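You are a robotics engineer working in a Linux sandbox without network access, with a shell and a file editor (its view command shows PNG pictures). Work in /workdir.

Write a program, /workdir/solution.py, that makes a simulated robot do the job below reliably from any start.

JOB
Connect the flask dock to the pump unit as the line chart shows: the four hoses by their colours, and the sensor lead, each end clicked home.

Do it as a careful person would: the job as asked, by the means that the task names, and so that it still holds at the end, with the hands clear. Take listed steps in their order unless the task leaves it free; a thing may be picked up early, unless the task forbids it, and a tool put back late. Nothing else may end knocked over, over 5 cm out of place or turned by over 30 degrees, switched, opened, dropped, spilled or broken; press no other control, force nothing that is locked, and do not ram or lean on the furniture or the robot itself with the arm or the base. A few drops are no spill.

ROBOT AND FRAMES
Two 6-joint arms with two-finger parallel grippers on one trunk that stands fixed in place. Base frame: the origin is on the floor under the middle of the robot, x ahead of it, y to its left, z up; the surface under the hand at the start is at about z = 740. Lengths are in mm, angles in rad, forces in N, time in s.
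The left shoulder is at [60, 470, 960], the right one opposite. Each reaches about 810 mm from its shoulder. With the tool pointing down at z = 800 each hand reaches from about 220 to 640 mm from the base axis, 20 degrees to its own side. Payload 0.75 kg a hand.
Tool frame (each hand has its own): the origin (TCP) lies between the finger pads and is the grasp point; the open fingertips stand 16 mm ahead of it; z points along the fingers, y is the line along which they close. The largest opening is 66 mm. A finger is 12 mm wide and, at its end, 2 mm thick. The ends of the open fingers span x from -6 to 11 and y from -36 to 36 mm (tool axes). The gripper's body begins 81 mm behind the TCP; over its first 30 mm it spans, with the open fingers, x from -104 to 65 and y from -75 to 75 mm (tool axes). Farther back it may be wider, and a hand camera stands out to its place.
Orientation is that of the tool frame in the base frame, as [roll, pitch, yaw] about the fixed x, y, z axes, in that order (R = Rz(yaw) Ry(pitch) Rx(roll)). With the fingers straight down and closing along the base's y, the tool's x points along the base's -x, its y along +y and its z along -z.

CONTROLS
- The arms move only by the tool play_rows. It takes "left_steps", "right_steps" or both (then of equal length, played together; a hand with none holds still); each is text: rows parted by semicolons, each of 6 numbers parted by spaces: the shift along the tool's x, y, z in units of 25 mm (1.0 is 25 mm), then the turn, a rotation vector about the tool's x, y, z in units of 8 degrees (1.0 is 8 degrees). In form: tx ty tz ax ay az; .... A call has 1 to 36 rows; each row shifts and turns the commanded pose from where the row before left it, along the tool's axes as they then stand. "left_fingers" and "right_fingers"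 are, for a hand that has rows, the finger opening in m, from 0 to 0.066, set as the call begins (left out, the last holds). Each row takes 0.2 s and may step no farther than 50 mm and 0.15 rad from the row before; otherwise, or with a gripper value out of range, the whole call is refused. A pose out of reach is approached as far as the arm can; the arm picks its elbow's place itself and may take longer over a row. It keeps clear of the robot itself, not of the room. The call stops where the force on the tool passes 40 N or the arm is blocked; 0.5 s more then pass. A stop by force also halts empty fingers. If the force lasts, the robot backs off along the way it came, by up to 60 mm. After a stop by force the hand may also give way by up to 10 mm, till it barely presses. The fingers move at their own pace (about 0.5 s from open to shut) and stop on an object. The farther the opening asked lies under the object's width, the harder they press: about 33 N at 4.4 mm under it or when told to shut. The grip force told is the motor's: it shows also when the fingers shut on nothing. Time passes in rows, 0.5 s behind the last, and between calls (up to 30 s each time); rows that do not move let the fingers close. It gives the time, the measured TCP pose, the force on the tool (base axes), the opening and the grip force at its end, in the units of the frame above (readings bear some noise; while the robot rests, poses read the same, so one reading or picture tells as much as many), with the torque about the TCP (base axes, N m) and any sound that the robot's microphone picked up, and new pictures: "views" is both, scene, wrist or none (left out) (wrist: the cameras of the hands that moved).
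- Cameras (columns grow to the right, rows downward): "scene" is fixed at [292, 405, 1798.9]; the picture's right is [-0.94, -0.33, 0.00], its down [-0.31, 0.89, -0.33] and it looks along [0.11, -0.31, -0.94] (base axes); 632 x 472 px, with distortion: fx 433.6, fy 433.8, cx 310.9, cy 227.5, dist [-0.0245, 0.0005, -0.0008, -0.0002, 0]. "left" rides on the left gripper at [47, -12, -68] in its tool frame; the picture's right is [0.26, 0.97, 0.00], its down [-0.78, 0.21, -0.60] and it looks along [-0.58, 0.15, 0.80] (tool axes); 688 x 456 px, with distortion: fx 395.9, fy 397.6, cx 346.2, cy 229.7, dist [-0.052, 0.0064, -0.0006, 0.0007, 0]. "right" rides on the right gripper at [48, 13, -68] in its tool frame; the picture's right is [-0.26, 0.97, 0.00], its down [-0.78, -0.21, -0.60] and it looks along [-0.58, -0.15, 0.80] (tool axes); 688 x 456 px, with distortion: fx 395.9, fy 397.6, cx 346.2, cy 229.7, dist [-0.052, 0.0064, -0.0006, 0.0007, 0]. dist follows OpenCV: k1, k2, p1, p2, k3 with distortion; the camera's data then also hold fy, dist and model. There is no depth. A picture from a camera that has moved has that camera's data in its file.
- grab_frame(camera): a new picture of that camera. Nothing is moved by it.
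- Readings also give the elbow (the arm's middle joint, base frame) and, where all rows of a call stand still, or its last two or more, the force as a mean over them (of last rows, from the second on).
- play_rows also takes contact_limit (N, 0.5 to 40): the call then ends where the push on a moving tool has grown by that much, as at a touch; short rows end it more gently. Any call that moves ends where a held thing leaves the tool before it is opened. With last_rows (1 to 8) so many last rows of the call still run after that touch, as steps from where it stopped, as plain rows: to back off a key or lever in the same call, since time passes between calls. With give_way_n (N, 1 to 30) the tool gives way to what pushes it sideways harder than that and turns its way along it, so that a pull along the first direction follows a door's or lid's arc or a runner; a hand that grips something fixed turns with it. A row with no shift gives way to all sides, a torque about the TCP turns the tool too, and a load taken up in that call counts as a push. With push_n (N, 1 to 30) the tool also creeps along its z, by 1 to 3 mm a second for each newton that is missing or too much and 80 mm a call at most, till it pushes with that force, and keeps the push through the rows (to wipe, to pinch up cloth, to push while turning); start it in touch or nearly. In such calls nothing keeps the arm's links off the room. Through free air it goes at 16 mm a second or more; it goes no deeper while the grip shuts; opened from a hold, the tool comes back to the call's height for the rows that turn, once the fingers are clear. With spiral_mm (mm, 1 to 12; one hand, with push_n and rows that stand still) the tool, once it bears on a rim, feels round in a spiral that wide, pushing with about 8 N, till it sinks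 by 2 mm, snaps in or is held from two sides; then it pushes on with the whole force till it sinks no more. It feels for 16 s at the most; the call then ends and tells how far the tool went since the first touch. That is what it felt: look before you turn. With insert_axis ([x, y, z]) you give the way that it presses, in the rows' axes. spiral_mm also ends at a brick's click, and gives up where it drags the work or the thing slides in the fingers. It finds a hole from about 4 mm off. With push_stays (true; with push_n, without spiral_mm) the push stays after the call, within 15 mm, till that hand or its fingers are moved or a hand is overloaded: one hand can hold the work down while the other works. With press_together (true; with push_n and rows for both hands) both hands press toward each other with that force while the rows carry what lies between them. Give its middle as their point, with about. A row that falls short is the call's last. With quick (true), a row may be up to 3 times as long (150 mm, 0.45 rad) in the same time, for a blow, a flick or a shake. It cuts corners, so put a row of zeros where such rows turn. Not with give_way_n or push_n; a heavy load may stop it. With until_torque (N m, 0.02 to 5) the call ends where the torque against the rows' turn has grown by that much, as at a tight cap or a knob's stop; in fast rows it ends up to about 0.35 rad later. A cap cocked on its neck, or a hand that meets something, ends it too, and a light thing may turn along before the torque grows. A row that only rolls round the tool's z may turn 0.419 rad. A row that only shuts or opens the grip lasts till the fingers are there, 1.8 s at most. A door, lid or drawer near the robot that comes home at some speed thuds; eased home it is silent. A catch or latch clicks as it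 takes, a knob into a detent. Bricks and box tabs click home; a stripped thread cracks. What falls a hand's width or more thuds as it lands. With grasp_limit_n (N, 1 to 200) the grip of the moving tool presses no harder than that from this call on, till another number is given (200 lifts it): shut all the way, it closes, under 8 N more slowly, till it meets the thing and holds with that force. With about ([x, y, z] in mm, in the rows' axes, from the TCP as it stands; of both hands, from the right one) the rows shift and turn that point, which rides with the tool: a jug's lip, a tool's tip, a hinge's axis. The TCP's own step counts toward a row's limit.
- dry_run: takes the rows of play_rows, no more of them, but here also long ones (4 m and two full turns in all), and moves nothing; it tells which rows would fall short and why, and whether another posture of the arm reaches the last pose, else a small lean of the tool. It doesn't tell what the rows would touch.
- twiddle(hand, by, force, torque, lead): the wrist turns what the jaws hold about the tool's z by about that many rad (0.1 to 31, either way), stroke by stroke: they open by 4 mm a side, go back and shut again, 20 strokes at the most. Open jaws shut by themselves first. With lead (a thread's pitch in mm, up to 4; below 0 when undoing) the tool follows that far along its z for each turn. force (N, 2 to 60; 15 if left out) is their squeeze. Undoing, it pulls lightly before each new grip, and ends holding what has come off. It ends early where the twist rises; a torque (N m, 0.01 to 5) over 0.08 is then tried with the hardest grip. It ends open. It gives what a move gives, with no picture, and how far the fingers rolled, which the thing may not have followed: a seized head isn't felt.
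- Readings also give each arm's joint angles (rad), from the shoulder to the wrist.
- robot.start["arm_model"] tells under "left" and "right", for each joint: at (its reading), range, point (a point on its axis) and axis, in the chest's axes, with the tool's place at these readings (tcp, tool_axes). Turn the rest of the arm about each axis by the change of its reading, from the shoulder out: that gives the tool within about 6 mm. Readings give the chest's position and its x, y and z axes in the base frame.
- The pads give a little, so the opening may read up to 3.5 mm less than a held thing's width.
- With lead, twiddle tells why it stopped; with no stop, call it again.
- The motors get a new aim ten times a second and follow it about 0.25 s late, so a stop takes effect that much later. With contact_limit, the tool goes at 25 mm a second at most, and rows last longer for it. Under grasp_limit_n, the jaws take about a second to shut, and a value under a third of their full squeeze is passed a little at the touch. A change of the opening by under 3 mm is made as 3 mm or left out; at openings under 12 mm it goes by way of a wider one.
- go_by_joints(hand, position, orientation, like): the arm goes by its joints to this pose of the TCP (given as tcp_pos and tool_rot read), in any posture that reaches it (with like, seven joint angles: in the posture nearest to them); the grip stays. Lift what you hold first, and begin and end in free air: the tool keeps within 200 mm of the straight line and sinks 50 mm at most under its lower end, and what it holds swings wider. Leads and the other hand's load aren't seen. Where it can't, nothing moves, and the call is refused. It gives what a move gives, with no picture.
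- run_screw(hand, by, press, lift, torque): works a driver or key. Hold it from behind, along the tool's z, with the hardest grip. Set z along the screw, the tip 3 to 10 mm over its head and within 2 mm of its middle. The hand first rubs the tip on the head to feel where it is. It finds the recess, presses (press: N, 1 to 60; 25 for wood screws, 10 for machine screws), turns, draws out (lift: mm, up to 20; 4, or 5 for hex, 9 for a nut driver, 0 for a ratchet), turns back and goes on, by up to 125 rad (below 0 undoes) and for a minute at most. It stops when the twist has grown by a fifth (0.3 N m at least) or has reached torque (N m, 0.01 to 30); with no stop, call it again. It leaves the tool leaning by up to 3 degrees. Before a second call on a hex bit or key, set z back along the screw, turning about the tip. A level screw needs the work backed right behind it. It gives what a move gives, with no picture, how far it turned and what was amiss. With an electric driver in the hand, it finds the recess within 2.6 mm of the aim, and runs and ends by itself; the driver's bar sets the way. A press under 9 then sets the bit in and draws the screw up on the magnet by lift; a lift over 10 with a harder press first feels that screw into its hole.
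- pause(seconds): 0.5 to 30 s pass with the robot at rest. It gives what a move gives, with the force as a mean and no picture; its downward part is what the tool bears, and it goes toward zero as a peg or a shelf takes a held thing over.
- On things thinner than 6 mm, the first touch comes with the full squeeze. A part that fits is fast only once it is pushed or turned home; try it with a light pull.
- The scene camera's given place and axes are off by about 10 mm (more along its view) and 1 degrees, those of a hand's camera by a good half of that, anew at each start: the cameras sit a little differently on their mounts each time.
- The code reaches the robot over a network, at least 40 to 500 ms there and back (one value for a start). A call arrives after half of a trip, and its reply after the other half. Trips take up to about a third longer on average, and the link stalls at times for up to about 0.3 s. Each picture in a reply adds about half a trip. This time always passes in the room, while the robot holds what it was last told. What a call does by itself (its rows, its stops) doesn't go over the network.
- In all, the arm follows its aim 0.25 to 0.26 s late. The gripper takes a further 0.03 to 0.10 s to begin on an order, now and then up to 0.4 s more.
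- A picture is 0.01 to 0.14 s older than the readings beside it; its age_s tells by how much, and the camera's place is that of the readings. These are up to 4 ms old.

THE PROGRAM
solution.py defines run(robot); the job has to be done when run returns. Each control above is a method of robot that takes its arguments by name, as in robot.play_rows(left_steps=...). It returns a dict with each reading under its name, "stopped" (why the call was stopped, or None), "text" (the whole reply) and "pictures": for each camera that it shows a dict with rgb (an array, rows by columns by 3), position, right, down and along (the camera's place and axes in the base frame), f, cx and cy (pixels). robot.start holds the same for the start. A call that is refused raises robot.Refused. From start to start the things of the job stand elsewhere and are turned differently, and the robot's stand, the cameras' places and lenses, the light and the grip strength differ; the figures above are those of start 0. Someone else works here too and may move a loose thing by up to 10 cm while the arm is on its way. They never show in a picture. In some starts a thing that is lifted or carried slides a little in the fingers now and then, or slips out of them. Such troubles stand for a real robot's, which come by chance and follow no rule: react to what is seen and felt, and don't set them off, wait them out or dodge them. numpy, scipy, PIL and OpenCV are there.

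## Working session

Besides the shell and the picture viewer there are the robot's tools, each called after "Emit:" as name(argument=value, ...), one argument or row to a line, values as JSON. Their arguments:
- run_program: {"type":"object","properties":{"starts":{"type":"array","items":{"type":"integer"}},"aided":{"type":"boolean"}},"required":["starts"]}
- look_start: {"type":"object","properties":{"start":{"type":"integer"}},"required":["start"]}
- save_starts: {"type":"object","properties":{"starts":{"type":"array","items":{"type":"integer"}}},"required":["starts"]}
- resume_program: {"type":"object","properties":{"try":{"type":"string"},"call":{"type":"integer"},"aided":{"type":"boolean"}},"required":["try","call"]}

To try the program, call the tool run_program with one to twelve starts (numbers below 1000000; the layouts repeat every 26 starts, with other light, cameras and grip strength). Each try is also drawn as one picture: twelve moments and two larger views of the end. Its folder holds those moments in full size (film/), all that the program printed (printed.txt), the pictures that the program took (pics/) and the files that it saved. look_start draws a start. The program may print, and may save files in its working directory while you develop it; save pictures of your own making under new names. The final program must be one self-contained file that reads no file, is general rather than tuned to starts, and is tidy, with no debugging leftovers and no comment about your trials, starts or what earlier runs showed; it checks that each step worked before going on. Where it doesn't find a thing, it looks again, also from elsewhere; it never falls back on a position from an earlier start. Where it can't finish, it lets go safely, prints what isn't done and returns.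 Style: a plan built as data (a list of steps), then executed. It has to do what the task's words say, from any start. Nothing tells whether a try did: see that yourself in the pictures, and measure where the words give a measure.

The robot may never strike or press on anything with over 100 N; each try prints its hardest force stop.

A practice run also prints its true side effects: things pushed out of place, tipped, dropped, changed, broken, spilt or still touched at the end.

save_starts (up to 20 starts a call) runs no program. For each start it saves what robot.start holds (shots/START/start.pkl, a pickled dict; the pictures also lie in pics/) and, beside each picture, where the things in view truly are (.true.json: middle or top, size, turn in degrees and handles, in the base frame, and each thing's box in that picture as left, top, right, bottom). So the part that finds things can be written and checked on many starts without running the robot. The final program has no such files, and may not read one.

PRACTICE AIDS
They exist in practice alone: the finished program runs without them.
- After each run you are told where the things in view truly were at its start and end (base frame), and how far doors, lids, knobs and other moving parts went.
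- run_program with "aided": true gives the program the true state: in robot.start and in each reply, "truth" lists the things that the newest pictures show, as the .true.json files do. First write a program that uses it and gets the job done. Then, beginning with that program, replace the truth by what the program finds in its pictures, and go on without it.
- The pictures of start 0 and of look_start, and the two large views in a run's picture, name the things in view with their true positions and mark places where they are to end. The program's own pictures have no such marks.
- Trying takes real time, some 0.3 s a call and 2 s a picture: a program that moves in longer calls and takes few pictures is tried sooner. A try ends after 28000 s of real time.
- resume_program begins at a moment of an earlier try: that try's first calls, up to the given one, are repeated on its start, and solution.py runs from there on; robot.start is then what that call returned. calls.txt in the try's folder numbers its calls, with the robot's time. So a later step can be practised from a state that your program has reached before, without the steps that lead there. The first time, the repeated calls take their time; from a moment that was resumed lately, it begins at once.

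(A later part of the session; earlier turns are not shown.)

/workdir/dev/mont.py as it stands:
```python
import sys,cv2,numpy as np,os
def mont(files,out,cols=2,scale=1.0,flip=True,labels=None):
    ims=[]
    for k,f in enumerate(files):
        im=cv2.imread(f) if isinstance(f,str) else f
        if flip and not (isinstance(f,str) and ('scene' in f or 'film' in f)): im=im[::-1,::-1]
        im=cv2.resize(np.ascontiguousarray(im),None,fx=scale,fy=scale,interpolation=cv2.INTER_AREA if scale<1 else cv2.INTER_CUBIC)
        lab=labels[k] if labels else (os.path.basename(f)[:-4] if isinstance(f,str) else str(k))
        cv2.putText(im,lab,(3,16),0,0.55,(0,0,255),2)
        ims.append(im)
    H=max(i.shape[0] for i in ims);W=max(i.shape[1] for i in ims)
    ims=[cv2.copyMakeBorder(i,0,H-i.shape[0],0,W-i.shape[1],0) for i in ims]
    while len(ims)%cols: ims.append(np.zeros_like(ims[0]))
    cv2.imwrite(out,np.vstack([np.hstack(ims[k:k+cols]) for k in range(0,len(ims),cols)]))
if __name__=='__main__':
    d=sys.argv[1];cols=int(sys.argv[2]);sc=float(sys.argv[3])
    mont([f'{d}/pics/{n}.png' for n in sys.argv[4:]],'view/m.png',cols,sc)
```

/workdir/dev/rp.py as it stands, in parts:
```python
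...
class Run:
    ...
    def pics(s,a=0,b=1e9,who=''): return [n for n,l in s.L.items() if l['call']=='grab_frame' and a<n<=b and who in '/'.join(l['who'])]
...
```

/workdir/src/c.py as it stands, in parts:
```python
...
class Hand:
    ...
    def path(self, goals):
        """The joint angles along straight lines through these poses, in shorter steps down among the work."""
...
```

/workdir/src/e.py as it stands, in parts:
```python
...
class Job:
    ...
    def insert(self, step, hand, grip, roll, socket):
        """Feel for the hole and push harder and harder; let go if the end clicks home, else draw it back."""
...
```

```bash
cd /workdir && sed -n 1,330p src/e.py
```

```text
# --------------------------------------------------------------------------- the work

class Job:
    TABLE = grid(np.arange(160, 680, 4), np.arange(-700, 900, 4), [TABLE_Z + 3]).reshape(130, 400, 3)
    STATIONS = ([shift(300, y, 1040) @ leaning(-20) for y in (70, 230, 390, 550, -70, -230, -390)]
                + [shift(280, y, 980) @ spin(z=-y / 12) @ leaning(-15) for y in (30, 300, 620, -30, -300, -520)])
    CARRY_Z = 812
    CRAMPED = 50                                                        # an end lies this near a unit's face
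    ATTEMPTS = 20
    PUSHES = (1.2, 12, 0), (1.8, 18, 1), (2.4, 23, 2), (1.2, 28, 3)     # search radius, force, wiggle in degrees

    def __init__(self, robot):
        self.robot = robot
        self.hands = [Hand(robot, "left"), Hand(robot, "right")]
        self.busy = None                                    # the hand that is not parked
        self.units = {}
        self.ends = {step.colour: [] for step in PLAN}      # where loose ends were last seen
        self.fresh = []                                     # those seen since anything was last moved
        self.clutter = np.full(self.TABLE.shape[:2], 0.3, np.float32)
        self.attempts = Counter()
        self.setbacks = Counter()                           # attempts since any step was last done
        self.fumbles = Counter()                            # failures in a row to take a step's end
        self.begun = set()                                  # steps whose end has been at its socket
        self.done = []

    def use(self, hand):
        if self.busy not in (None, hand):
            self.busy.park()
        self.busy = hand
        return hand

    def socket(self, step):
        return self.units[step.unit] @ shift(y=UNITS[step.unit].sockets[step.socket])

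    def home(self, step):
        return self.socket(step) @ shift(x=-shape_of(step.colour).front)

    def loose_count(self, colour):
        return sum(step.colour == colour and step not in self.done for step in PLAN)

    # ---- what is in the way

    def obstacles(self):
        """The fixed things, as pairs of a frame and a box in it."""
        boxes = []
        for name, frame in self.units.items():
            width = UNITS[name].right, UNITS[name].left
            boxes += [(frame, box((0, 130), width, (-45, FACE_TOP))),
                      (frame, box((28, 85), width, (0, FACE_TOP + 19)))]
        return boxes + [(self.socket(step), box((-42, 0), (-9, 9), (-9, 9))) for step in self.done]

    def room(self, tool, opening):
        """The least distance that the gripper would have to spare at this pose."""
        points, needs = gripper(opening)
        points = place(tool, points)
        spare = np.min([distances(points, *obstacle) for obstacle in self.obstacles()], axis=0) - needs
        return min(spare.min(), (points[:, 2] - TABLE_Z - 2 * needs)[needs > 3].min())

    def insertion_roll(self, hand, step, grip, near=0):
        """The least roll with which this hand can push the end home in this grip, or None."""
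        if is_firm(grip):
            for roll in sorted(span(36, 6), key=lambda roll: abs(roll - near)):
                tool = tool_for(self.home(step), grip, roll)
                if hand.at_ease(tool) and self.room(tool, loose(shape_of(step.colour))) > -0.5:
                    return roll
        return None

    def grasps(self, step, end):
        """The ways to take this end, each with its cost, the best first."""
        shape, options = shape_of(step.colour), []
        for hand, flip, lean, roll in product(self.hands, (0, 180), (32, LEAN, 12, 0, -12, -24), span(42, 7)):
            grip = grip_for(shape, lean, roll, flip)
            tool = tool_for(end, grip, roll)
            if not hand.at_ease(tool):
                continue
            room = min(self.room(each, loose(shape)) for each in (tool, hover_for(end, grip, roll)))
            if room > -5:
                second = None if lean < 20 else self.insertion_roll(hand, step, grip)
                body = max(0, 172 - place(tool, gripper(0)[0])[:, 0].min())
                cost = abs(roll) + abs(lean - LEAN) + flip / 12 + 20 * max(0, 2 - room) + 2 * body
                options.append((cost + (80 if second is None else abs(second)), Grasp(hand, grip, roll)))
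        return sorted(options, key=lambda option: option[0])

    # ---- finding the ends

    def in_the_open(self, view):
        """1 where the picture shows neither a finger nor a fixed thing."""
        return view.unhidden([place(frame @ shift(x=5), corners) for frame, corners in self.obstacles()])

    def on_table(self, frame):
        dock, pump = [place(inverse(unit), frame[:3, 3]) for unit in self.units.values()]
        return dock[1] < TABLE_SIDES[0] and pump[1] > TABLE_SIDES[1] and dock[0] + pump[0] > 2 * TABLE_FRONT

    def note(self, view):
        """Bring the loose ends and the clutter on the table up to date."""
        mask, pixels = self.in_the_open(view), view.project(self.TABLE)
        shades = np.max([view.shade(colour) for colour in self.ends], axis=0)
        self.clutter = np.where(sample(mask, pixels) > 0.99, sample(shades, pixels), self.clutter)
        for colour, known in self.ends.items():
            count = self.loose_count(colour)
            found = list(filter(self.on_table, find_ends(view, colour, mask))) if count else []
            unseen = [end for end in known
                      if sample(mask, view.project(place(end, box((-35, 20), (-15, 15), (0,))))).min() < 1
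                      and all(apart(end, other) > 40 for other in found)]
            self.ends[colour] = (found + unseen)[:count]
            self.fresh += found
            say('   ends', colour, *[(np.round(e[:3, 3]).astype(int).tolist(), round(heading(e))) for e in found]) if found else 0  # DEV

    def survey(self, station):
        view = self.use(self.hands[int(station[1, 3] < 0)]).look_from(station)
        self.note(view)
        return view

    def end_for(self, step):
        """Of a hose's loose ends, the left one goes to the dock and the right one to the pump."""
        choose = max if step.unit == "dock" else min
        return choose(self.ends[step.colour], key=lambda end: end[1, 3], default=None)

    def is_missing(self, step):
        return len(self.ends[step.colour]) < self.loose_count(step.colour)

    def find(self, step):
        """Look from one place after another till the step's end is seen as it lies now."""
        last = self.end_for(step)
        y = (self.socket(step) if last is None else last)[1, 3]
        for station in sorted(self.STATIONS, key=lambda each: (-each[2, 3], each[1, 3] * y < 0, abs(each[1, 3] - y))):
            if not self.is_missing(step) and any(self.end_for(step) is end for end in self.fresh):
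                return
            self.survey(station)

    # ---- taking an end and laying it down

    def choose_grasp(self, step, end, way=(0, 0, 0)):
        """The best grasp with which a hand can take the end and move it this way, or None."""
        grasps = [grasp for _, grasp in self.grasps(step, end)
                  if grasp.hand.at_ease(pose(way) @ tool_for(end, grasp.grip, grasp.roll))]
        for hand, grip, roll in grasps[:20]:
            tool = tool_for(end, grip, roll)
            if hand.can_go(shift(z=50) @ hover_for(end, grip, roll), tool, pose(way) @ tool):
                return Grasp(hand, grip, roll)
        return None

    def pick(self, step, end, grasp):
        """Take the end off the table. Return its pose as it lay, and the grasp that came of it."""
        hand, grip, roll = grasp
        shape = shape_of(step.colour)
        merges = shape is PLUG and end[2, 3] < SOCKET_Z - 20    # a lying plug is no darker than a unit behind it
        hover = hover_for(end, grip, roll)
        self.use(hand).go(shift(z=50) @ hover, hover, opening=loose(shape))
        for search, height, within in ((20, 22, 6), (5, 11, 1.6)):
            view = hand.look()
            mask = self.in_the_open(view) if merges else view.unhidden()
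            offsets = grid(span(search, 1.5), span(search, 1.5), span(4, 2))
            end, support = fit_end(view, step.colour, end, [5, 5, 4, 0.01, 3, 6], mask, offsets)
            say('   hover', end[:3, 3], '%.0f' % heading(end), 'pitch %.0f' % np.degrees(end[2, 0]), 'support %.2f' % support, _truth(end))  # DEV
            if support < (0.22 if merges else 0.35):
                raise Trouble("the end does not lie where it was seen")
            if lies_reversed(view, step.colour, end, self.in_the_open(view)):
                say('   REVERSED')  # DEV
                end, grip, roll = end @ spin(z=180), grip @ spin(z=180), -roll
            hand.settle(tool_for(end, grip, roll, height), within)

        reach_down(end, Grasp(hand, grip, roll))
        if between(end, hand.tool @ grip)[2] > 4:
            # A finger rests on something beside the sleeve: hug the sleeve to slip in between.
            say('   BLOCKED', between(end, hand.tool @ grip)[:3])  # DEV
            hand.set_fingers(2 * shape.radius + 1.5)
            hand.press(tool_for(end, grip, roll))
        hand.set_fingers(0)
        if not holds(hand, shape):
            raise Trouble(f"the fingers shut to {hand.opening} mm, which is not the sleeve")
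        self.ends[step.colour] = [other for other in self.ends[step.colour] if apart(end, other) > 30]
        return end, Grasp(hand, grip, roll)

    def carry(self, step, hand, grip, roll, goal):
        """Take the held end clear of the units' faces, and then to the goal."""
        end = hand.tool @ grip
        clear = min(frame[0, 3] for frame in self.units.values()) - 70
        raised = shift(min(0, clear - end[0, 3]), 0, self.CARRY_Z - end[2, 3]) @ hand.tool
        above = shift(min(0, clear - goal[0, 3]), 0, self.CARRY_Z - goal[2, 3]) @ tool_for(goal, grip, roll)
        hand.go(raised, above, tool_for(goal, grip, roll), gently=step == LEAD)

    def free_spot(self, step, hand, grip, roll):
        """A bare place on the table, from which the end can be taken in a firm grip."""
        shape, end, socket = shape_of(step.colour), hand.tool @ grip, self.socket(step)
        clutter = cv2.GaussianBlur(self.clutter, (0, 0), 2)
        probes = grid(span(24, 8), span(12, 6), [0])
        spots = []
        for gap, y, turn in grid(np.arange(105, 220, 12), end[1, 3] + span(240, 15), span(120, 15)):
            spot = shift(socket[0, 3] - gap, y, TABLE_Z + shape.radius) @ spin(z=turn)
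            cells = (place(spot, probes) - self.TABLE[0, 0])[:, 1::-1] / 4
            way, aside = between(end, spot), socket[1, 3] - y
            spots.append((600 * sample(clutter, cells).mean() + 0.5 * norm(way[:3]) + 35 * norm(way[3:])
                          + 0.1 * abs(turn) + (1.5 * abs(aside - 35) if step == LEAD else 0.1 * abs(aside)), spot))
        firm = grip_for(shape, LEAN)
        takers = [each for each in self.hands if self.insertion_roll(each, step, firm) is not None] or self.hands
        for _, spot in sorted(spots, key=lambda spot: spot[0]):
            tool = tool_for(spot, grip, roll)
            regrasps = [tool_for(spot @ spin(z=spring), firm, 0) for spring in span(25, 25)]
            if (hand.at_ease(tool) and any(all(map(each.at_ease, regrasps)) for each in takers)
                    and self.room(tool, loose(shape)) > 0 and hand.can_go(tool)):
                return spot
        raise Trouble("there is no room to lay the end down")

    def lay(self, step, hand, grip, roll):
        spot = self.free_spot(step, hand, grip, roll)
        say('   lay at', spot[:3, 3], '%.0f' % heading(spot))  # DEV
        self.carry(step, hand, grip, roll, shift(z=12) @ spot)
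        hand.press(tool_for(shift(z=3) @ spot, grip, roll))
        hand.set_fingers(loose(shape_of(step.colour)))
        hand.go(tool_for(spot, grip, roll, 70))
        self.ends[step.colour].insert(0, spot)
        self.fumbles[step] = 0

    def stretches(self, step, view):
        return list(filter(self.on_table, find_stretches(view, step.colour, self.in_the_open(view))))

    def choose_pinch(self, step):
        """Where to pinch the step's hose, near its end; the grasp for that, and the way to take it."""
        others = [self.socket(other) for other in PLAN if other.colour == step.colour and other != step]
        anchor = others[0] if others else self.units["dock"] @ shift(y=OUTLET)
        stretches = sum((self.stretches(step, self.survey(station)) for station in self.STATIONS[:7]), [])
        while stretches:
            stretch = max(stretches, key=lambda each: apart(anchor, each))
            # The way leads no farther from the hose's other end than the pinch is, so it never comes taut.
            way = (place(anchor, [-min(160, apart(anchor, stretch) - 30), 0, 0]) - stretch[:3, 3]) * [1, 1, 0]
            way *= min(1, 150 / norm(way))
            grasp = self.choose_grasp(step, stretch, way)
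            if grasp is not None:
                return stretch, grasp, way
            stretches = [each for each in stretches if apart(stretch, each) > 20]
        raise Trouble("neither the end nor its hose can be taken")

    def tug(self, step):
        """Draw out an end that is hidden or hemmed in, by its hose."""
        self.fumbles[step] = 0
        stretch, grasp, way = self.choose_pinch(step)
        hand, grip, roll = grasp
        hover, opening = hover_for(stretch, grip, roll), loose(shape_of(step.colour))
        self.use(hand).go(shift(z=50) @ hover, hover, opening=45)
        seen = min(self.stretches(step, hand.look()), key=lambda each: apart(stretch, each), default=stretch)
        say('   tug', hand.name, stretch[:3, 3], '%.0f' % heading(stretch), 'roll', roll, 'seen', between(stretch, seen)[:3])  # DEV
        stretch = stretch @ shift(y=np.clip(between(stretch, seen)[1], -20, 20))
        hand.set_fingers(opening)
        hand.settle(tool_for(stretch, grip, roll, 25), 3)
        reach_down(stretch, grasp)
        hand.set_fingers(0)
        arc = [pose(part * way + [0, 0, height]) @ hand.tool for part, height in ((0.1, 30), (0.9, 50), (1, 10))]
        hand.go(*arc, gently=True)
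        hand.set_fingers(opening)
        hand.go(shift(z=80) @ hand.tool)

    # ---- plugging in

    def measure_socket(self, view, step, guess, leeway, search, end=None):
        """The socket's pose in a picture, in which an end may stand before it; None if it is not made out."""
        unit = UNITS[step.unit]
        outline = face_outline(unit) - [0, unit.sockets[step.socket], 0, 0, 0, 0]
        solids = [] if end is None else end_solids(end, shape_of(step.colour))
        for other in self.done:
            solids += end_solids(guess @ inverse(self.socket(step)) @ self.home(other), shape_of(other.colour))[::2]
        field, mask = view.field("brass"), view.unhidden(solids) * view.clear_of_others("yellow")
        start = best_offset(view, field, mask, guess, outline, grid(*[span(half, 1.5) for half in search]))
        socket, hits = fit(view, field, mask, outline, start, leeway, guess)
        say('   socket', socket[:3, 3], np.degrees(between(self.socket(step), socket)[3:]), 'hits %d/%d' % (hits.sum(), len(hits)))  # DEV
        return socket if hits.sum() > 20 and hits.mean() > 0.4 else None

    def sight(self, step, hand, grip, roll, height=12):
        """The socket's pose as the empty hand sees it from where it plugs the end in, and that picture."""
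        station = tool_for(self.socket(step) @ shift(x=-62, z=height), grip, roll)
        above = shift(x=-40, z=72 - height) @ station
        self.use(hand).go(above, station, opening=66)
        view = hand.look()
        hand.go(above)
        socket = self.measure_socket(view, step, self.socket(step), [15, 15, 15, 2, 2, 2], (15, 15, 15))
        if socket is None:
            raise Trouble("the socket is not to be made out")
        return socket, view

    def align(self, step, hand, grip, roll, sighted):
        """Bring the tip right before the socket's mouth; return the grip, the roll and the socket's pose."""
        shape, socket = shape_of(step.colour), sighted
        for _ in range(5):
            view = hand.look()
            grip = measure_grip(view, step.colour, grip)
            roll = self.insertion_roll(hand, step, grip, roll)
            if roll is None:
                raise Trouble("the end has slid in the fingers")
            seen = self.measure_socket(view, step, sighted, [0.02, 1, 1, 0.01, 0.01, 0.01], (0, 3, 3), hand.tool @ grip)
            socket = socket if seen is None else seen
            miss = between(socket, hand.tool @ grip @ shift(x=shape.tip))
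            say('   miss', miss[:3], np.degrees(miss[4:]), _truth(hand.tool @ grip, step, -miss[0]))  # DEV
            if miss[0] > -6 and norm(miss[1:3]) < 1.2 and norm(miss[4:]) < np.radians(1.5):
                break
            hand.settle(tool_for(socket @ shift(x=-shape.tip - 4), grip, roll), 1.2)
        return grip, roll, socket

    def insert(self, step, hand, grip, roll, socket):
        """Feel for the hole and push harder and harder; let go if the end clicks home, else draw it back."""
        shape = shape_of(step.colour)

        def tool_with_tip(at, pitch=0, yaw=0):
            return tool_for(socket @ pose(at) @ spin(y=pitch, z=yaw) @ shift(x=-shape.tip), grip, roll)

        def tip():
            return place(inverse(socket) @ hand.tool @ grip, [shape.tip, 0, 0])

        def search(radius):
            depth = max(tip()[0], 0) + 2
            points = [*circle(depth, radius, 8), (depth, 0, 0)]
            hand.press(*map(tool_with_tip, points), load=hand.yielding(socket, 4))
            tell('searched')  # DEV

        def push(force, wiggle):
            turns = [*circle(0, wiggle, 4)[:, 1:], (0, 0)]
            with suppress(Trouble):
                hand.press(*[tool_with_tip(tip() + [4, 0, 0], *turn) for turn in turns],
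                           load=hand.yielding(socket, force), ease=(0, 0))
            tell('pushed %d' % force)  # DEV

        def tell(what):  # DEV
            m = between(socket, hand.tool @ grip @ shift(x=shape.tip))  # DEV
            say('   ', what, m[:3], np.degrees(m[3:]), _truth(hand.tool @ grip, step, 0))  # DEV

        self.begun.add(step)
        self.fumbles[step] = 0
        if tip()[0] < 0:
            hand.press(tool_with_tip((0, 0, 0)), tool_with_tip((6, 0, 0)))
            tell('entered')  # DEV
```

```bash
cd /workdir && sed -n 331,800p src/e.py
```

```text
        for radius, force, wiggle in self.PUSHES:
            if tip()[0] < 3:
                search(radius)
            if tip()[0] > 3 or norm(tip()[1:]) < 2:
                push(force, wiggle)
            if "snap" in hand.heard or hand.stopped:
                break
        if "snap" not in hand.heard:
            hand.press(tool_with_tip((-20, 0, 0)))
            return
        self.done.append(step)
        push(20, 0)
        hand.press(tool_with_tip(tip() - [1.5, 0, 0]))
        tell('relaxed')  # DEV
        hand.set_fingers(loose(shape))
        hand.go(tool_for(socket @ shift(x=-shape.front - 3), grip, roll, 25),
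                tool_for(socket @ shift(x=-70), grip, roll, 90))

    def plug_in(self, step, hand, grip, roll, sighted):
        self.carry(step, hand, grip, roll, sighted @ shift(x=-shape_of(step.colour).tip - 20))
        for _ in range(2):
            grip, roll, socket = self.align(step, hand, grip, roll, sighted)
            self.insert(step, hand, grip, roll, socket)
            if step in self.done:
                return
        raise Trouble("the end did not click home")

    # ---- the steps of the plan

    def inspect(self, step):
        """Look at a socket. Return a grasp for an end in it, the socket's pose, and the end's or None."""
        shape = shape_of(step.colour)
        grip = grip_for(shape, LEAN)
        grasps = [Grasp(hand, grip, self.insertion_roll(hand, step, grip)) for hand in self.hands]
        grasps = [grasp for grasp in grasps if grasp.roll is not None]
        if not grasps:
            raise Trouble("neither hand can get at the socket")
        grasp = min(grasps, key=lambda grasp: abs(grasp.roll) + 5 * (grasp.hand is not self.busy))
        socket, view = self.sight(step, *grasp, height=35)
        offsets = grid(np.arange(-16, 1), [0], [0])
        end, support = fit_end(view, step.colour, socket @ shift(x=-shape.front), [6, 0.2, 0.2, 0.01, 4, 4],
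                               view.unhidden(), offsets)
        say('   inspected', *step, between(socket @ shift(x=-shape.front), end)[:3], 'support %.2f' % support, _truth(end))  # DEV
        return grasp, socket, end if support > 0.4 else None

    def check(self, step):
        """Strike a step off the done ones unless its end is seen to sit home."""
        _, socket, end = self.inspect(step)
        if end is None or between(socket, end)[0] < -shape_of(step.colour).front - 3.8:
            self.done.remove(step)
            raise Trouble("the end does not sit home")

    def push_further(self, step):
        """If the end sticks in its socket, take it there and push it home. Returns whether it stuck there."""
        grasp, socket, end = self.inspect(step)
        if end is None:
            return False
        hand, grip, roll = grasp
        with self.holding(step, self.pick(step, end, grasp)[1]):
            self.insert(step, hand, measure_grip(hand.look(), step.colour, grip, 4), roll, socket)
        return True

    def attempt(self, step):
        """Plug the step's end in, or else lay it where that can be done."""
        if step in self.begun:
            if self.push_further(step):
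                return
            self.find(step)
        end = self.end_for(step)
        grasp = None if end is None or self.fumbles[step] > 1 else self.choose_grasp(step, end)
        if grasp is None:
            self.tug(step)
            return
        hand, grip, roll = grasp
        say('   grasp', hand.name, 'roll', roll, _grip(grip))  # DEV
        second = None if self.is_early(step) else self.insertion_roll(hand, step, grip)
        socket = None if second is None else self.sight(step, hand, grip, second)[0]
        self.fumbles[step] += 1
        end, grasp = self.pick(step, end, grasp)
        with self.holding(step, grasp):
            hand.go(tool_for(end, grasp.grip, grasp.roll, 30))
            grip = measure_grip(hand.look(), step.colour, grasp.grip, 4)
            second = self.insertion_roll(hand, step, grip)
            say('   insertion roll', second)  # DEV
            if socket is not None and second is not None:
                self.plug_in(step, hand, grip, second, socket)

    @contextmanager
    def holding(self, step, grasp):
        """Whatever comes of it, an end that is not plugged in is laid down again."""
        try:
            yield
        finally:
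            if step not in self.done and holds(grasp.hand, shape_of(step.colour)):
                self.lay(step, *grasp)

    def guarded(self, action, step):
        try:
            action(step)
        except Trouble as trouble:
            print(f"{step.colour} to {step.socket}: {trouble}")
            say('TROUBLE', trouble)  # DEV
            self.busy.withdraw()

    def covers(self, step):
        """How many loose ends of other steps would come to lie under this step's hose."""
        ends = [self.end_for(other) for other in self.pending() if other != step]
        places = [place(inverse(self.socket(step)), end[:3, 3]) for end in ends if end is not None]
        return sum(x > -170 and abs(y) < (45 if x < -60 else 85) for x, y, _ in places)

    def gap(self, step):
        """How far the step's loose end lies before a unit's face, as long as it is cramped there."""
        end, gaps = self.end_for(step), [self.CRAMPED]
        for name, frame in self.units.items():
            x, y, _ = place(inverse(frame), end[:3, 3])
            if UNITS[name].right - 40 < y < UNITS[name].left + 40:
                gaps.append(-x)
        return min(gaps)

    def plug_strays(self):
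        """Whether the loose plug lies where hoses would arch over it, or near the table's edge."""
        x, y, _ = place(inverse(self.socket(LEAD)), self.end_for(LEAD)[:3, 3])
        return y > 35 or x < TABLE_FRONT + 60

    def is_early(self, step):
        """Whether the step's end is only to be laid aside for now."""
        if step == LEAD:
            return len(self.pending()) > 1 and self.plug_strays()
        return self.gap(step) < self.CRAMPED and self.covers(step)

    def urgency(self, step):
        """A step that keeps failing waits, and so does the lead. Lost, stray and cramped ends go first, and no hose
        is laid over a loose end. Else what is begun is finished, or that end is taken which pushes its hose least."""
        end, rank = self.end_for(step), self.setbacks[step] // 4
        if end is None:
            return rank, -np.inf
        if step == LEAD:
            return (rank, -np.inf) if self.plug_strays() else (np.inf,)
        inward = between(self.socket(step), end)[1] * (1 if step.unit == "dock" else -1)
        second = self.loose_count(step.colour) == 1
        return rank, self.gap(step), self.covers(step), not self.attempts[step], not second, inward

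    def next_step(self):
        """The most urgent step, after a fresh look at its end and at the plug, and a search for missing ends."""
        self.fresh, sought = [], set(self.begun)
        while True:
            step = min(self.pending(), key=self.urgency)
            due = [other for other in self.pending() if other not in sought
                   and (other == step or other == LEAD and step.unit == LEAD.unit or self.is_missing(other))]
            if not due:
                return step
            self.guarded(self.find, due[0])
            sought.add(due[0])

    def pending(self):
        return [step for step in PLAN if step not in self.done and self.attempts[step] < self.ATTEMPTS]

    def prepare(self):
        for hand in self.hands:
            hand.reset_aim()
        self.hands[1].park()
        self.units = find_units(self.hands)
        for station in self.STATIONS[:7]:
            self.survey(station)

    def run(self):
        self.prepare()
        while self.pending():
            while self.pending():
                step = self.next_step()
                say('STEP', *step)  # DEV
                self.guarded(self.attempt, step)
                self.attempts[step] += 1
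                self.setbacks[step] += 1
                if step in self.done:
                    self.setbacks.clear()
            for step in sorted(self.done, key=lambda step: self.socket(step)[1, 3]):
                self.guarded(self.check, step)


def run(robot):
    job = Job(robot)
    try:
        job.run()
    except Trouble as trouble:
        print(trouble)
    for hand in job.hands:
        hand.park()
    for step in PLAN:
        if step not in job.done:
            print(f"not done: the {step.colour} end to {step.socket} on the {step.unit}")
```

```bash
cd /workdir && ls dev runs && cat dev/wrap.py dev/short.py && cat st sc && cat mkresume.py && cat dev/rp.py dev/v.py dev/ed.py; df -h /workdir | tail -1; nproc
```

```text
dev:
base.py
base2.py
cam.py
collect.py
cols.pkl
data.py
ed.py
exp1.py
exp2.py
exp3.py
exp4.py
exp5.py
fing.py
kin.py
lag.py
lay.py
m018.pkl
mont.py
mounts.pkl
obs018.pkl
off.py
plot.py
rect.py
rect2.py
replay.py
resume.py
rp.py
sh.py
short.py
show.py
sysid.py
t1.py
t10.py
t11.py
t12.py
t13.py
t14.py
t15.py
t16.pkl
t16.py
t17.py
t18.py
t19.py
t2.py
t20.py
t21.py
t22.py
t23.py
t24.py
t25.py
t26.py
t27.py
t28.py
t29.py
t3.py
t30.py
t31.py
t32.py
t33.pkl
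t33.py
t34.py
t35.py
t36.py
t37.py
t38.py
t39.py
t4.py
t40.py
t41.py
t5.py
t6.py
t7.py
t8.py
t9.py
v.py
v2.py
wrap.py
zoom.py

runs:
004_start0
005_start1
005_start2
006_start0
006_start1
006_start2
006_start3
006_start4
006_start5
006_start6
006_start7
007_start1
008_start1
009_start1
010_start5
011_start1
012_start1
013_start1
014_start1
015_start16
016_start16
017_start16
018_start10
018_start15
018_start16
018_start17
018_start21
018_start23
018_start25
018_start6
019_start0
019_start1
019_start23
019_start5
019_start6
019_start8
020_start18
021_start18
022_start18
022_start44
023_start0
023_start1
023_start10
023_start3
023_start5
023_start6
024_start10
025_start0
025_start4
029_start10
029_start112
029_start147
029_start15
029_start159
029_start6
030_start105
030_start106
030_start107
030_start108
030_start109
030_start111
030_start113
030_start115
030_start116
030_start117
030_start118
030_start138
031_start113
032_start113
032_start120
032_start122
032_start123
032_start124
032_start125
032_start126
032_start127
032_start128
032_start129
032_start130
032_start138
033_start125


# ---- development logging
import pickle as _pk, traceback as _tb, time as _tm
_LOG = []; _OUT = []
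np.set_printoptions(precision=1, suppress=True, linewidth=220)
def say(*a): _OUT.append(' '.join(str(x) for x in a))
def _grip(g):
    c = place(inverse(g), finger(0, 1)[0, 0])
    return 'at %s lean %.1f yaw %.1f corner %.1f %.1f' % (g[:3, 3], np.degrees(np.arctan2(g[2, 0], -g[0, 0])), np.degrees(g[1, 0]), c[0], c[2])
_ANC = None
def _truth(end, step=None, gap=0):
    T = _P.truth
    if not T: return ''
    T = [t for t in (T['things'] if isinstance(T, dict) else T) if t['name'] in ('hose coupling', 'sensor plug')]
    if not T: return ''
    t = min(T, key=lambda t: norm(np.array(t['centre']) - end[:3, 3]))
    return 'TRUE %s tilt %s' % (np.array(t['centre']).astype(int).tolist(), t.get('tilt'))
class _Stop(BaseException): pass
class _Proxy:
    def __init__(s, robot): s._r = robot; s.start = robot.start; s.Refused = robot.Refused; s.n = _N0; s.truth = None
    def __getattr__(s, name):
        f = getattr(s._r, name)
        def call(**kw):
            s.n += 1
            if s.n > _N0 + globals().get('_MAXN', 900): raise _Stop()
            r = f(**kw)
            d = {k: v for k, v in r.items() if k != 'pictures'}
            d['pictures'] = {k: dict(p, rgb=cv2.imencode('.jpg', p['rgb'], [cv2.IMWRITE_JPEG_QUALITY, 93, cv2.IMWRITE_JPEG_SAMPLING_FACTOR, cv2.IMWRITE_JPEG_SAMPLING_FACTOR_444])[1]) for k, p in r.get('pictures', {}).items()}
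            if 'truth' in r: s.truth = r['truth']
            who = [x.name for x in _tb.extract_stack()[:-1] if x.name not in ('play', 'call', '<module>', 'run', '_run', 'wrapped', '<listcomp>', '_run_code', '_run_module_as_main', 'go', 'attempt', '_attempt2', 'guarded')][-2:]
            _LOG.append(dict(n=s.n, call=name, kw=kw, r=d, who=who))
            h = 'left' if any(k.startswith('left') for k in kw) or 'left' in kw.values() else 'right'
            if name == 'dry_run': say(s.n, 'dry', h[0], r['text'][:110].replace('\n', ' '))
            elif name == 'grab_frame': say(s.n, 'PIC', h[0], '/'.join(who))
            else: say(s.n, '/'.join(who), h[0], 't%.0f' % r['clock'], np.array(r[h + '_tcp_pos']), 'F', np.round(r[h + '_ft_force']).astype(int), 'op', r[h + '_opening'], r.get('heard', ''), (r['stopped'] or '')[:150], *[v for k, v in r.items() if 'first touch' in k])
            return r
        return call
import copy as _cp
_STATES = {}
def _dump(job):
    d = {k: v for k, v in vars(job).items() if k not in ('robot', 'hands', 'busy', 'done', 'begun', 'attempts', 'fumbles', 'setbacks')}
    d['done'] = [tuple(x) for x in job.done]; d['busy'] = job.hands.index(job.busy) if job.busy else None
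    d['begun'] = [tuple(x) for x in job.begun]; d['attempts'] = {tuple(k): v for k, v in job.attempts.items()}
    d['hands'] = [{k: v for k, v in vars(h).items() if k != 'robot'} for h in job.hands]
    _STATES[_P.n] = _pk.dumps(d)
_attempt = Job.attempt
def _attempt2(self, step):
    _dump(self); say('   checkpoint', _P.n); return _attempt(self, step)
Job.attempt = _attempt2
_N0 = globals().get('_N0', 0)
if _N0:
    import base64 as _b64, zlib as _zl
    def _init(self, robot):
        d = _pk.loads(_zl.decompress(_b64.b64decode(_STATE))); self.robot = robot; self.hands = []
        for hd in d.pop('hands'):
            h = Hand.__new__(Hand); vars(h).update(hd); h.robot = robot; self.hands.append(h)
        vars(self).update(d); self.done = [Step(*x) for x in self.done]; self.begun = {Step(*x) for x in self.begun}; self.attempts = Counter({Step(*k): v for k, v in self.attempts.items()})
        self.fumbles = Counter(); self.setbacks = Counter(); self.fresh = []
        self.busy = None if self.busy is None else self.hands[self.busy]
    Job.__init__ = _init; Job.prepare = lambda self: None
_run = run
def run(robot):
    p = _Proxy(robot); globals()['_P'] = p
    st = dict(robot.start); st['pictures'] = {k: dict(q, rgb=cv2.imencode('.png', q['rgb'])[1]) for k, q in st.get('pictures', {}).items()}
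    _LOG.append(dict(n=0, call='start', kw={}, r=st, who=[]))
    try: _run(p)
    except _Stop: say('CUT OFF'); print('CUT OFF')
    except BaseException:
        say(_tb.format_exc()); raise
    finally:
        _pk.dump(_LOG, open('log.pkl', 'wb')); _pk.dump(_STATES, open('states.pkl', 'wb')); open('out.txt', 'w').write('\n'.join(_OUT) + '\n')
_MAXN = 850
#!/bin/sh
# st RUN: one line per attempt
awk '/^STEP/{if(s)print s; s=$2" "$4$5; next} /checkpoint/{s=s" @"$2} /   grasp/{s=s" "substr($2,1,1)" roll "$4; for(i=1;i<=NF;i++) if($i=="lean") s=s" lean "int($(i+1))} /   hover/{h=$0; sub(/ pitch.*/,"",h); sub(/ *hover/,"",h); gsub(/\.[0-9]?/,"",h); gsub(/ +/," ",h); if(s!~/\[/) s=s h} /searched/{s=s" S"} /pushed/{s=s" p"$2} /snap/{s=s" !"} /lay at/{h=$0; gsub(/\.[0-9]?/,"",h); gsub(/ +/," ",h); s=s h} /insertion roll None/{s=s" NOROLL"} /^TROUBLE/{s=s" "substr($0,1,75)} /inspected/{for(i=1;i<=NF;i++) if($i=="support") s=s" I"$(i+1)} END{print s}' /workdir/runs/$1/out.txt
#!/bin/sh
# sc RUN CHECKPOINT [pattern]: the log of one attempt
awk -v c="$2" '/checkpoint/{p=($2==c)} p' /workdir/runs/$1/out.txt | grep -vE "PIC|dry . every|survey/look|use/park|  ends" | grep -E "${3:-.}" | sed -E 's/stopped in row [0-9]+ \([a-z]+ hand\): //; s/; the commanded.*//; s/ +/ /g' | cut -c1-125
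import sys,pickle,base64,zlib
S=pickle.load(open(f'/workdir/runs/{sys.argv[1]}/states.pkl','rb'));n=int(sys.argv[2])
d=pickle.loads(S[n])
for code in sys.argv[3:]: exec(code)
open('/workdir/dev/resume.py','w').write(f"\n_N0 = {n}\n_STATE = {base64.b64encode(zlib.compress(pickle.dumps(d)))!r}\n")
from off import *
import re
from collections import Counter
class Run:
    def __init__(s,run):
        s.run=run;s.L={l['n']:l for l in pickle.load(open(f'runs/{run}/log.pkl','rb'))};s.S=pickle.load(open(f'runs/{run}/states.pkl','rb'))
        s.lines=open(f'runs/{run}/out.txt').read().split('\n');s.seed=int(run.split('start')[1].split('_')[0])%26
    def job(s,n):
        k=max([k for k in s.S if k<=n] or [min(s.S)]);d=pickle.loads(s.S[k]);J=Job.__new__(Job);J.hands=[]
        for hd in d.pop('hands'):
            h=Hand.__new__(Hand);vars(h).update(hd);J.hands.append(h)
            if 'gains' not in hd:
                if not hasattr(s,'G'): st=dec(s.L[0]['r']);s.G={n:Hand(types.SimpleNamespace(start=st),n).gains for n in('left','right')}
                h.gains=s.G[h.name]
        vars(J).update(d);J.done=[Step(*x) for x in J.done];J.busy=None;J.begun={Step(*x) for x in d.get('begun',[])};J.attempts=Counter();J.fumbles=Counter();J.fresh=[];J.setbacks=Counter();return J
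    def view(s,n,J=None):
        J=J or s.job(n);l=s.L[n];name=l['kw']['camera'];h=J.hands[name=='right']
        m=max(k for k in s.L if k<n and s.L[k]['call'] in('play_rows','go_by_joints','start') and name+'_tcp_pos' in s.L[k]['r']);h.read(s.L[m]['r'])
        p=dict(l['r']['pictures'][name]);p['rgb']=cv2.imdecode(p['rgb'],1);h.refine(camera_pose(p)@inverse(h.told_mount));v=View(h,p);v.truth=things(l['r']);v.n=n;return v
    def pics(s,a=0,b=1e9,who=''): return [n for n,l in s.L.items() if l['call']=='grab_frame' and a<n<=b and who in '/'.join(l['who'])]
    def attempts(s):
        ks=sorted(s.S)+[1e9];st=[[x for x in PLAN if ' '.join(x)==l[5:]][0] for l in s.lines if l.startswith('STEP')]
        return list(zip(st,ks,ks[1:]))
    def true_socket(s,step):
        Y={'FILTER':212,'HOUSE':157,'VALLEY':102,'HIGHLAND':47,'TAP 1':-103,'TAP 2':-158,'TAP 3':-213,'TAP 4':-268,'SENSOR':-325.5}
        return np.array([ANC[s.seed][0],ANC[s.seed][1]+Y[step.socket],785.2])
def near(v,p):
    T=[t for t in v.truth if t['name'] in('hose coupling','sensor plug')]
    return min(T,key=lambda t:norm(np.array(t['centre'])-p)) if T else None
def quiet(): S.say=lambda *a:None
from rp import *
# v.py RUN n n n ... [cols scale]
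R=Run(sys.argv[1]);ns=[int(x) for x in sys.argv[2:]];P=R.pics()
ns=[min(P,key=lambda p:abs(p-n-.1)) for n in ns]
show([draw(R.view(n)) for n in ns],3 if len(ns)>4 else 2,.62 if len(ns)>4 else .9,[str(n) for n in ns])
def sub(f,a,b):
    f='/workdir/src/'+f+'.py';s=open(f).read(); assert s.count(a)==1,(f,a,s.count(a)); open(f,'w').write(s.replace(a,b))
def cut(f,a,b,new):
    f='/workdir/src/'+f+'.py';s=open(f).read(); i=s.index(a); j=s.index(b,i) if b else len(s); open(f,'w').write(s[:i]+new+s[j:])
/dev/vda        252G  3.3G   78G   5% /
2
```

```bash
cd /workdir && ./st 033_start125; ./st 032_start125; cat dev/off.py dev/sh.py
```

```text
black SENSOR @252 r roll 35 lean -168 [493 -81 747] -105 TROUBLE the right hand stopped in row 3 (right hand): the held thing left t
black SENSOR @292 r roll 35 lean -168 [492 -81 748] -95 NOROLL lay at [ 376 -231 747 ] -15 TROUBLE a pose is beyond the right arm's reach
black SENSOR @315
black SENSOR @370 l roll 35 lean 12 [495 -47 748] -83 TROUBLE the fingers shut to 0.0 mm, which is not the sleeve
red HOUSE @387 l roll 0 lean 24 [371 548 747] 87 p12 p18 ! p23 p20
black SENSOR @439 l roll 35 lean 24 [493 -77 749] -78 TROUBLE the fingers shut to 0.0 mm, which is not the sleeve
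black SENSOR @477 TROUBLE the right hand stopped in row 10 (right hand): the held thing left 
black SENSOR @509 r roll 28 lean 24 [489 -93 746] -66 NOROLL lay at [ 400 -220 747 ] 90
black SENSOR @530 r roll -14 lean 24 [ 430 -131 746] 90 NOROLL lay at [ 400 -205 747 ] 105
blue TAP3 @548 r roll -7 lean 24 [ 388 -160 747 ] -104 S p12 ! p18 p20
green HIGHLAND @580 l roll 21 lean 24 [212 303 747] 108 NOROLL lay at [291 305 748] 60
green HIGHLAND @602 l roll 0 lean 24 [287 318 746] 75 p12 p18 ! p23 p20
black SENSOR @635 r roll 0 lean -156 [ 397 -138 748] -113 NOROLL lay at [ 400 -212 747 ] -75
black SENSOR @654 r roll 0 lean 24 [ 406 -125 745] -98 NOROLL lay at [ 400 -200 747 ] -75
black SENSOR @693 r roll 0 lean 24 [ 399 -126 748] -97
blue TAP3 @52 r roll 0 lean -156 [ 496 -219 747] -85 NOROLL lay at [ 400 -204 748] -75
blue FILTER @73 l roll -7 lean -148 [445 361 749] 101 NOROLL lay at [399 376 748] 90
blue FILTER @91 l roll 0 lean 24 [397 386 747] 97 p12 p18 ! p23 p20
yellow VALLEY @128 l roll 21 lean 24 [213 345 748] 96 NOROLL lay at [291 363 748] 60
yellow VALLEY @148 l roll 0 lean 24 [289 365 748] 67 p12 p18 ! p23 p20
red TAP1 @183 l roll 7 lean 24 [424 -81 749] -80 p12 ! p18 p20
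black SENSOR @247 TROUBLE the left hand stopped in row 10 (left hand): the force on the tool 
black SENSOR @315 r roll 28 lean -156 [504 -84 751 ] -102 TROUBLE the end does not lie where it was seen
black SENSOR @360 r roll 28 lean -156 [504 -83 751] -101 TROUBLE the end does not lie where it was seen
black SENSOR @370 TROUBLE the left hand stopped in row 6 (left hand): the force on the tool p
red HOUSE @403 l roll 0 lean 24 [391 512 747] 71 p12 p18 ! p23 p20
green HIGHLAND @432 l roll 7 lean 24 [272 323 746] 91 p12 p18 ! p23 p20
blue TAP3 @496 r roll 0 lean 24 [ 402 -160 746 ] -76 S p12 p18 ! p23 p20
green TAP2 @528 r roll 0 lean 24 [ 331 -252 744] -73 S S S S p28 S p12 p18 ! p23 p20
yellow TAP4 @580 r roll -21 lean 24 [ 226 -202 746] -91 NOROLL lay at [ 292 -187 748] -60
yellow TAP4 @603 r roll 0 lean 24 [ 281 -193 746] -74 p12 p18 ! p23 p20
black SENSOR @633 r roll 21 lean 32 [ 481 -114 745] -39 TROUBLE the right hand stopped in row 7 (right hand): the force on the tool
black SENSOR @653 r roll 14 lean 168 [466 -94 749] -40 TROUBLE the end does not lie where it was seen
black SENSOR @662
black SENSOR @690 r roll 21 lean 24 [ 480 -111 746 ] -45 NOROLL lay at [ 400 -176 747] -45 TROUBLE the right hand stopped in row 5 (right hand): the force on the tool
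black SENSOR @712 r roll 7 lean 32 [ 460 -113 747] -40 NOROLL lay at [ 400 -209 747 ] -45 TROUBLE the right hand stopped in row 5 (right hand): the force on the tool
black SENSOR @735
black SENSOR @765 r roll 35 lean 156 [ 456 -129 744] -53 NOROLL lay at [ 400 -214 747 ] -75
black SENSOR @783 r roll 0 lean 24 [ 395 -184 745] -83 S p12 ! p18 p20 I0.91 I0.99 TROUBLE the end does not sit home I0.94 I0.97 I0.97 I0.94 I1.00 I1.00 I1.00
yellow TAP4 @844 I1.00 [ 489 -119 784] -0
import sys,pickle,cv2,numpy as np,types,glob
sys.path.insert(0,'dev')
from mont import mont
np.set_printoptions(precision=1,suppress=True,linewidth=200)
import os
S=types.ModuleType('S');S.say=print;S._grip=lambda g:'at %s lean %.1f yaw %.1f'%(g[:3,3],np.degrees(np.arctan2(g[2,0],-g[0,0])),np.degrees(g[1,0]));S._truth=lambda *a:'';exec(compile(''.join(open(f).read() for f in sorted(glob.glob('src/[a-z].py'))),'main','exec'),S.__dict__)
globals().update({k:v for k,v in S.__dict__.items() if not k.startswith('__')});_grip=S._grip
ANC={s:(560 if s in(0,25) else 510,{1:48,16:48,24:48,0:98,7:98,8:98,18:98,20:98,23:98,5:198,6:248}.get(s,148)) for s in range(26)}
def dec(r):
    for p in r.get('pictures',{}).values():
        if p['rgb'].ndim<3: p['rgb']=cv2.imdecode(p['rgb'],1)
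    return r
def things(r):
    T=r.get('truth',[]);return T['things'] if isinstance(T,dict) else T
def loadrun(run):
    L=pickle.load(open(f'runs/{run}/log.pkl','rb'))
    rob=types.SimpleNamespace(start=dec(L[0]['r']))
    H={n:Hand(rob,n) for n in('left','right')};V={}
    for l in L[1:]:
        if l['call']=='dry_run':continue
        r=l['r']
        for h in H.values():
            if h.name+'_tcp_pos' in r: h.read(r)
        for n,p in dec(r)['pictures'].items():
            if n in H: H[n].refine(camera_pose(p)@inverse(H[n].told_mount));v=View(H[n],p);v.truth=things(r);v.n=l['n'];v.who=l['who'];V[l['n']]=v
    return L,H,V
def draw(v,items=(),mask=None,img=None,gamma=.75,sc=1):
    im=v.rgb[...,::-1] if img is None else np.dstack([img]*3)*255
    im=(255*(np.clip(im,0,255)/255)**gamma).astype(np.uint8)
    im=cv2.resize(im,None,fx=sc,fy=sc,interpolation=cv2.INTER_CUBIC)
    if mask is not None:
        cs,_=cv2.findContours((mask>.5).astype(np.uint8),cv2.RETR_LIST,cv2.CHAIN_APPROX_NONE);cv2.drawContours(im,[((c+.5)*sc).astype(np.int32) for c in cs],-1,(255,0,255),1)
    for fr,ol in items:
        px,n=trace(v,fr,ol)
        for p,q in zip((px+.5)*sc-.5,n):
            if np.abs(p).max()<5000: cv2.line(im,tuple(np.round(p*16).astype(int)),tuple(np.round((p+q*2)*16).astype(int)),(255,255,0),1,cv2.LINE_AA,4)
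    return np.ascontiguousarray(im[::-1,::-1])
def show(ims,cols,sc=1,labels=None): mont(ims,'view/m.png',cols,sc,flip=False,labels=labels)
RUNS=sorted(os.path.basename(p) for p in glob.glob('runs/018_*'))
from off import *
import json
def shot(s):
    st=pickle.load(open(f'shots/{s}/start.pkl','rb'));rob=types.SimpleNamespace(start=st);out=[]
    for n in('left','right'):
        h=Hand(rob,n);v=View(h,st['pictures'][n]);T=json.load(open(f'shots/{s}/pics/000_{n}.true.json'));v.truth=T['things'] if isinstance(T,dict) else T;v.raw=st['pictures'][n]['rgb'];v.s=s;v.n=n;out.append(v)
    return out
ALL=list(range(26))+list(range(100,160))
```

```bash
cd /workdir && ./sc 033_start125 509; ./sc 033_start125 530; ./sc 033_start125 635; python3 - <<'E'
import sys;sys.path.insert(0,'dev')
from rp import *
R=Run('033_start125');print(R.pics(500,700))
E
```

```text
 checkpoint 509
 grasp right roll 28 at [ 3.4 0. 17.5] lean 24.0 yaw 0.0 corner 6.6 0.9
511 pick/press r t1034 [436.9 -72.9 816.9] F [0 1 3] op 21.8 
 hover [489. -93.4 746.2] -66 pitch -0 support 0.81 TRUE [493, -91, 747] tilt 90
513 settle/press r t1037 [ 470.4 -105.5 774.5] F [-2 -3 2] op 21.8 
 hover [489.9 -93.9 745.6] -67 pitch 1 support 0.84 TRUE [493, -91, 747] tilt 90
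515 settle/press r t1040 [481.6 -98.4 767.6] F [-4 -6 2] op 21.8 
516 settle/press r t1042 [ 478.8 -102.3 766. ] F [ 4 7 -3] op 21.8 
517 reach_down/press r t1044 [ 482.6 -100.1 759.5] F [-4 -6 3] op 21.8 
518 reach_down/press r t1046 [484.1 -98.6 758.4] F [-6 -6 3] op 21.8 
519 reach_down/press r t1048 [485.4 -97.3 758.4] F [-7 -8 8] op 21.8 
520 pick/set_fingers r t1050 [486.1 -97. 758.2] F [-2 -2 4] op 12.2 
521 press r t1051 [ 470.2 -105.8 780.8] F [ 4 6 -5] op 12.2 
 grip at [ 3. 0.2 20. ] lean 25.6 yaw 0.8 corner 5.1 3.3 support 0.78
 insertion roll None
 lay at [ 400. -220.1 747. ] 90
524 carry/press r t1063 [ 415.2 -217.1 833.5] F [-5 3 -1] op 12.2 
525 carry/press r t1066 [ 416.4 -219.3 778.4] F [-4 1 2] op 12.2 
526 lay/press r t1068 [ 416.7 -220.9 771. ] F [0 4 2] op 12.2 
527 lay/set_fingers r t1070 [ 418.2 -225. 769.4] F [2 1 1] op 22.1 
528 lay/press r t1072 [ 447.7 -224.7 827.4] F [-1 0 -3] op 22.1 
529 look_from/press r t1077 [ 304. -71. 1044.4] F [-6 -8 -4] op 65.9 
STEP black pump SENSOR
 checkpoint 530
 grasp right roll -14 at [ 2.7 0. 15.8] lean 24.0 yaw 0.0 corner 6.6 -0.9
532 pick/press r t1085 [ 418.4 -171.8 831.7] F [1 0 3] op 22.1 
 hover [ 430.2 -131. 746.9] 90 pitch -1 support 0.91 TRUE [435, -133, 747] tilt 90
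534 settle/press r t1088 [ 431.4 -137.3 786.2] F [-3 -3 2] op 22.1 
 hover [ 429.9 -131.1 746.6] 90 pitch -0 support 0.82 TRUE [435, -133, 747] tilt 90
536 settle/press r t1091 [ 434. -139.3 775.3] F [-3 -2 2] op 22.1 
537 reach_down/press r t1093 [ 438.2 -137.9 766.8] F [-2 0 2] op 22.1 
538 reach_down/press r t1095 [ 437.6 -139.3 764.3] F [0 1 6] op 22.1 
539 pick/set_fingers r t1097 [ 437.5 -139.4 764.3] F [1 1 7] op 12.5 
540 press r t1098 [ 430.1 -138.8 792. ] F [ 6 2 -5] op 12.2 
 grip at [ 3.5 0. 16.8] lean 21.5 yaw -0.1 corner 7.0 0.1 support 0.82
 insertion roll None
 lay at [ 400. -205.5 747. ] 105
543 carry/press r t1109 [ 404. -213.9 776.6] F [-1 0 1] op 12.2 
544 lay/press r t1111 [ 409.6 -212.2 768.6] F [-3 0 2] op 12.2 
545 lay/set_fingers r t1112 [ 410.4 -213.8 768.3] F [-3 -1 2] op 22.4 
546 lay/press r t1114 [ 390.9 -216.8 833.8] F [ 5 3 -2] op 22.4 
547 look_from/press r t1120 [ 303.2 -226.5 1040.6] F [-4 -3 -2] op 65.6 
STEP blue pump TAP 3
 checkpoint 635
 grasp right roll 0 at [ 1.8 0. 13.9] lean -156.0 yaw -0.0 corner -6.6 -3.0
637 pick/press r t1313 [ 388.9 -174.4 831. ] F [ 1 -1 2] op 22.1 
 hover [ 397.1 -138. 748.7] -113 pitch 0 support 0.55 TRUE [407, -125, 747] tilt 90
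639 settle/press r t1316 [ 406.2 -142.7 787. ] F [-3 -3 2] op 22.1 
 hover [ 396.9 -137.8 748.9] -112 pitch 0 support 0.38 TRUE [407, -125, 747] tilt 90
641 settle/press r t1319 [ 405.8 -143.7 776. ] F [1 1 1] op 22.1 
642 reach_down/press r t1321 [ 405.5 -144.8 766. ] F [0 0 3] op 22.1 
643 reach_down/press r t1323 [ 404.7 -145.7 764. ] F [ 0 -1 3] op 22.1 
644 reach_down/press r t1326 [ 405.4 -144.1 763.5] F [-3 -2 3] op 22.1 
645 pick/set_fingers r t1327 [ 406.4 -143.8 763.6] F [-3 -2 3] op 12.8 
646 press r t1329 [ 403.7 -144. 794.5] F [ 4 3 -4] op 12.8 
 grip at [-1.5 0.4 21. ] lean -160.2 yaw 0.3 corner -0.9 2.1 support 0.52
 insertion roll None
 lay at [ 400. -212.8 747. ] -75
649 carry/press r t1338 [ 411.4 -217.5 774.3] F [0 1 2] op 12.8 
650 lay/press r t1340 [ 411.6 -216.9 767. ] F [1 0 2] op 12.8 
651 lay/set_fingers r t1342 [ 411.4 -217. 766.6] F [1 0 2] op 22.7 
652 lay/press r t1344 [ 409.9 -216.5 833.6] F [ 0 0 -4] op 22.7 
653 look_from/press r t1350 [ 300.4 -226.4 1042.6] F [ 1 -1 -4] op 65.9 
STEP black pump SENSOR
[509, 512, 514, 522, 530, 533, 535, 541, 548, 551, 554, 556, 562, 564, 569, 580, 583, 586, 588, 595, 602, 605, 608, 610, 618, 620, 624, 635, 638, 640, 647, 654, 657, 659, 668, 675, 677, 679, 681, 684, 686, 688, 690, 693, 696]
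```

```bash
cd /workdir && python3 dev/v.py 033_start125 509 512 514 522 530 533
```

```text
(no output)
```

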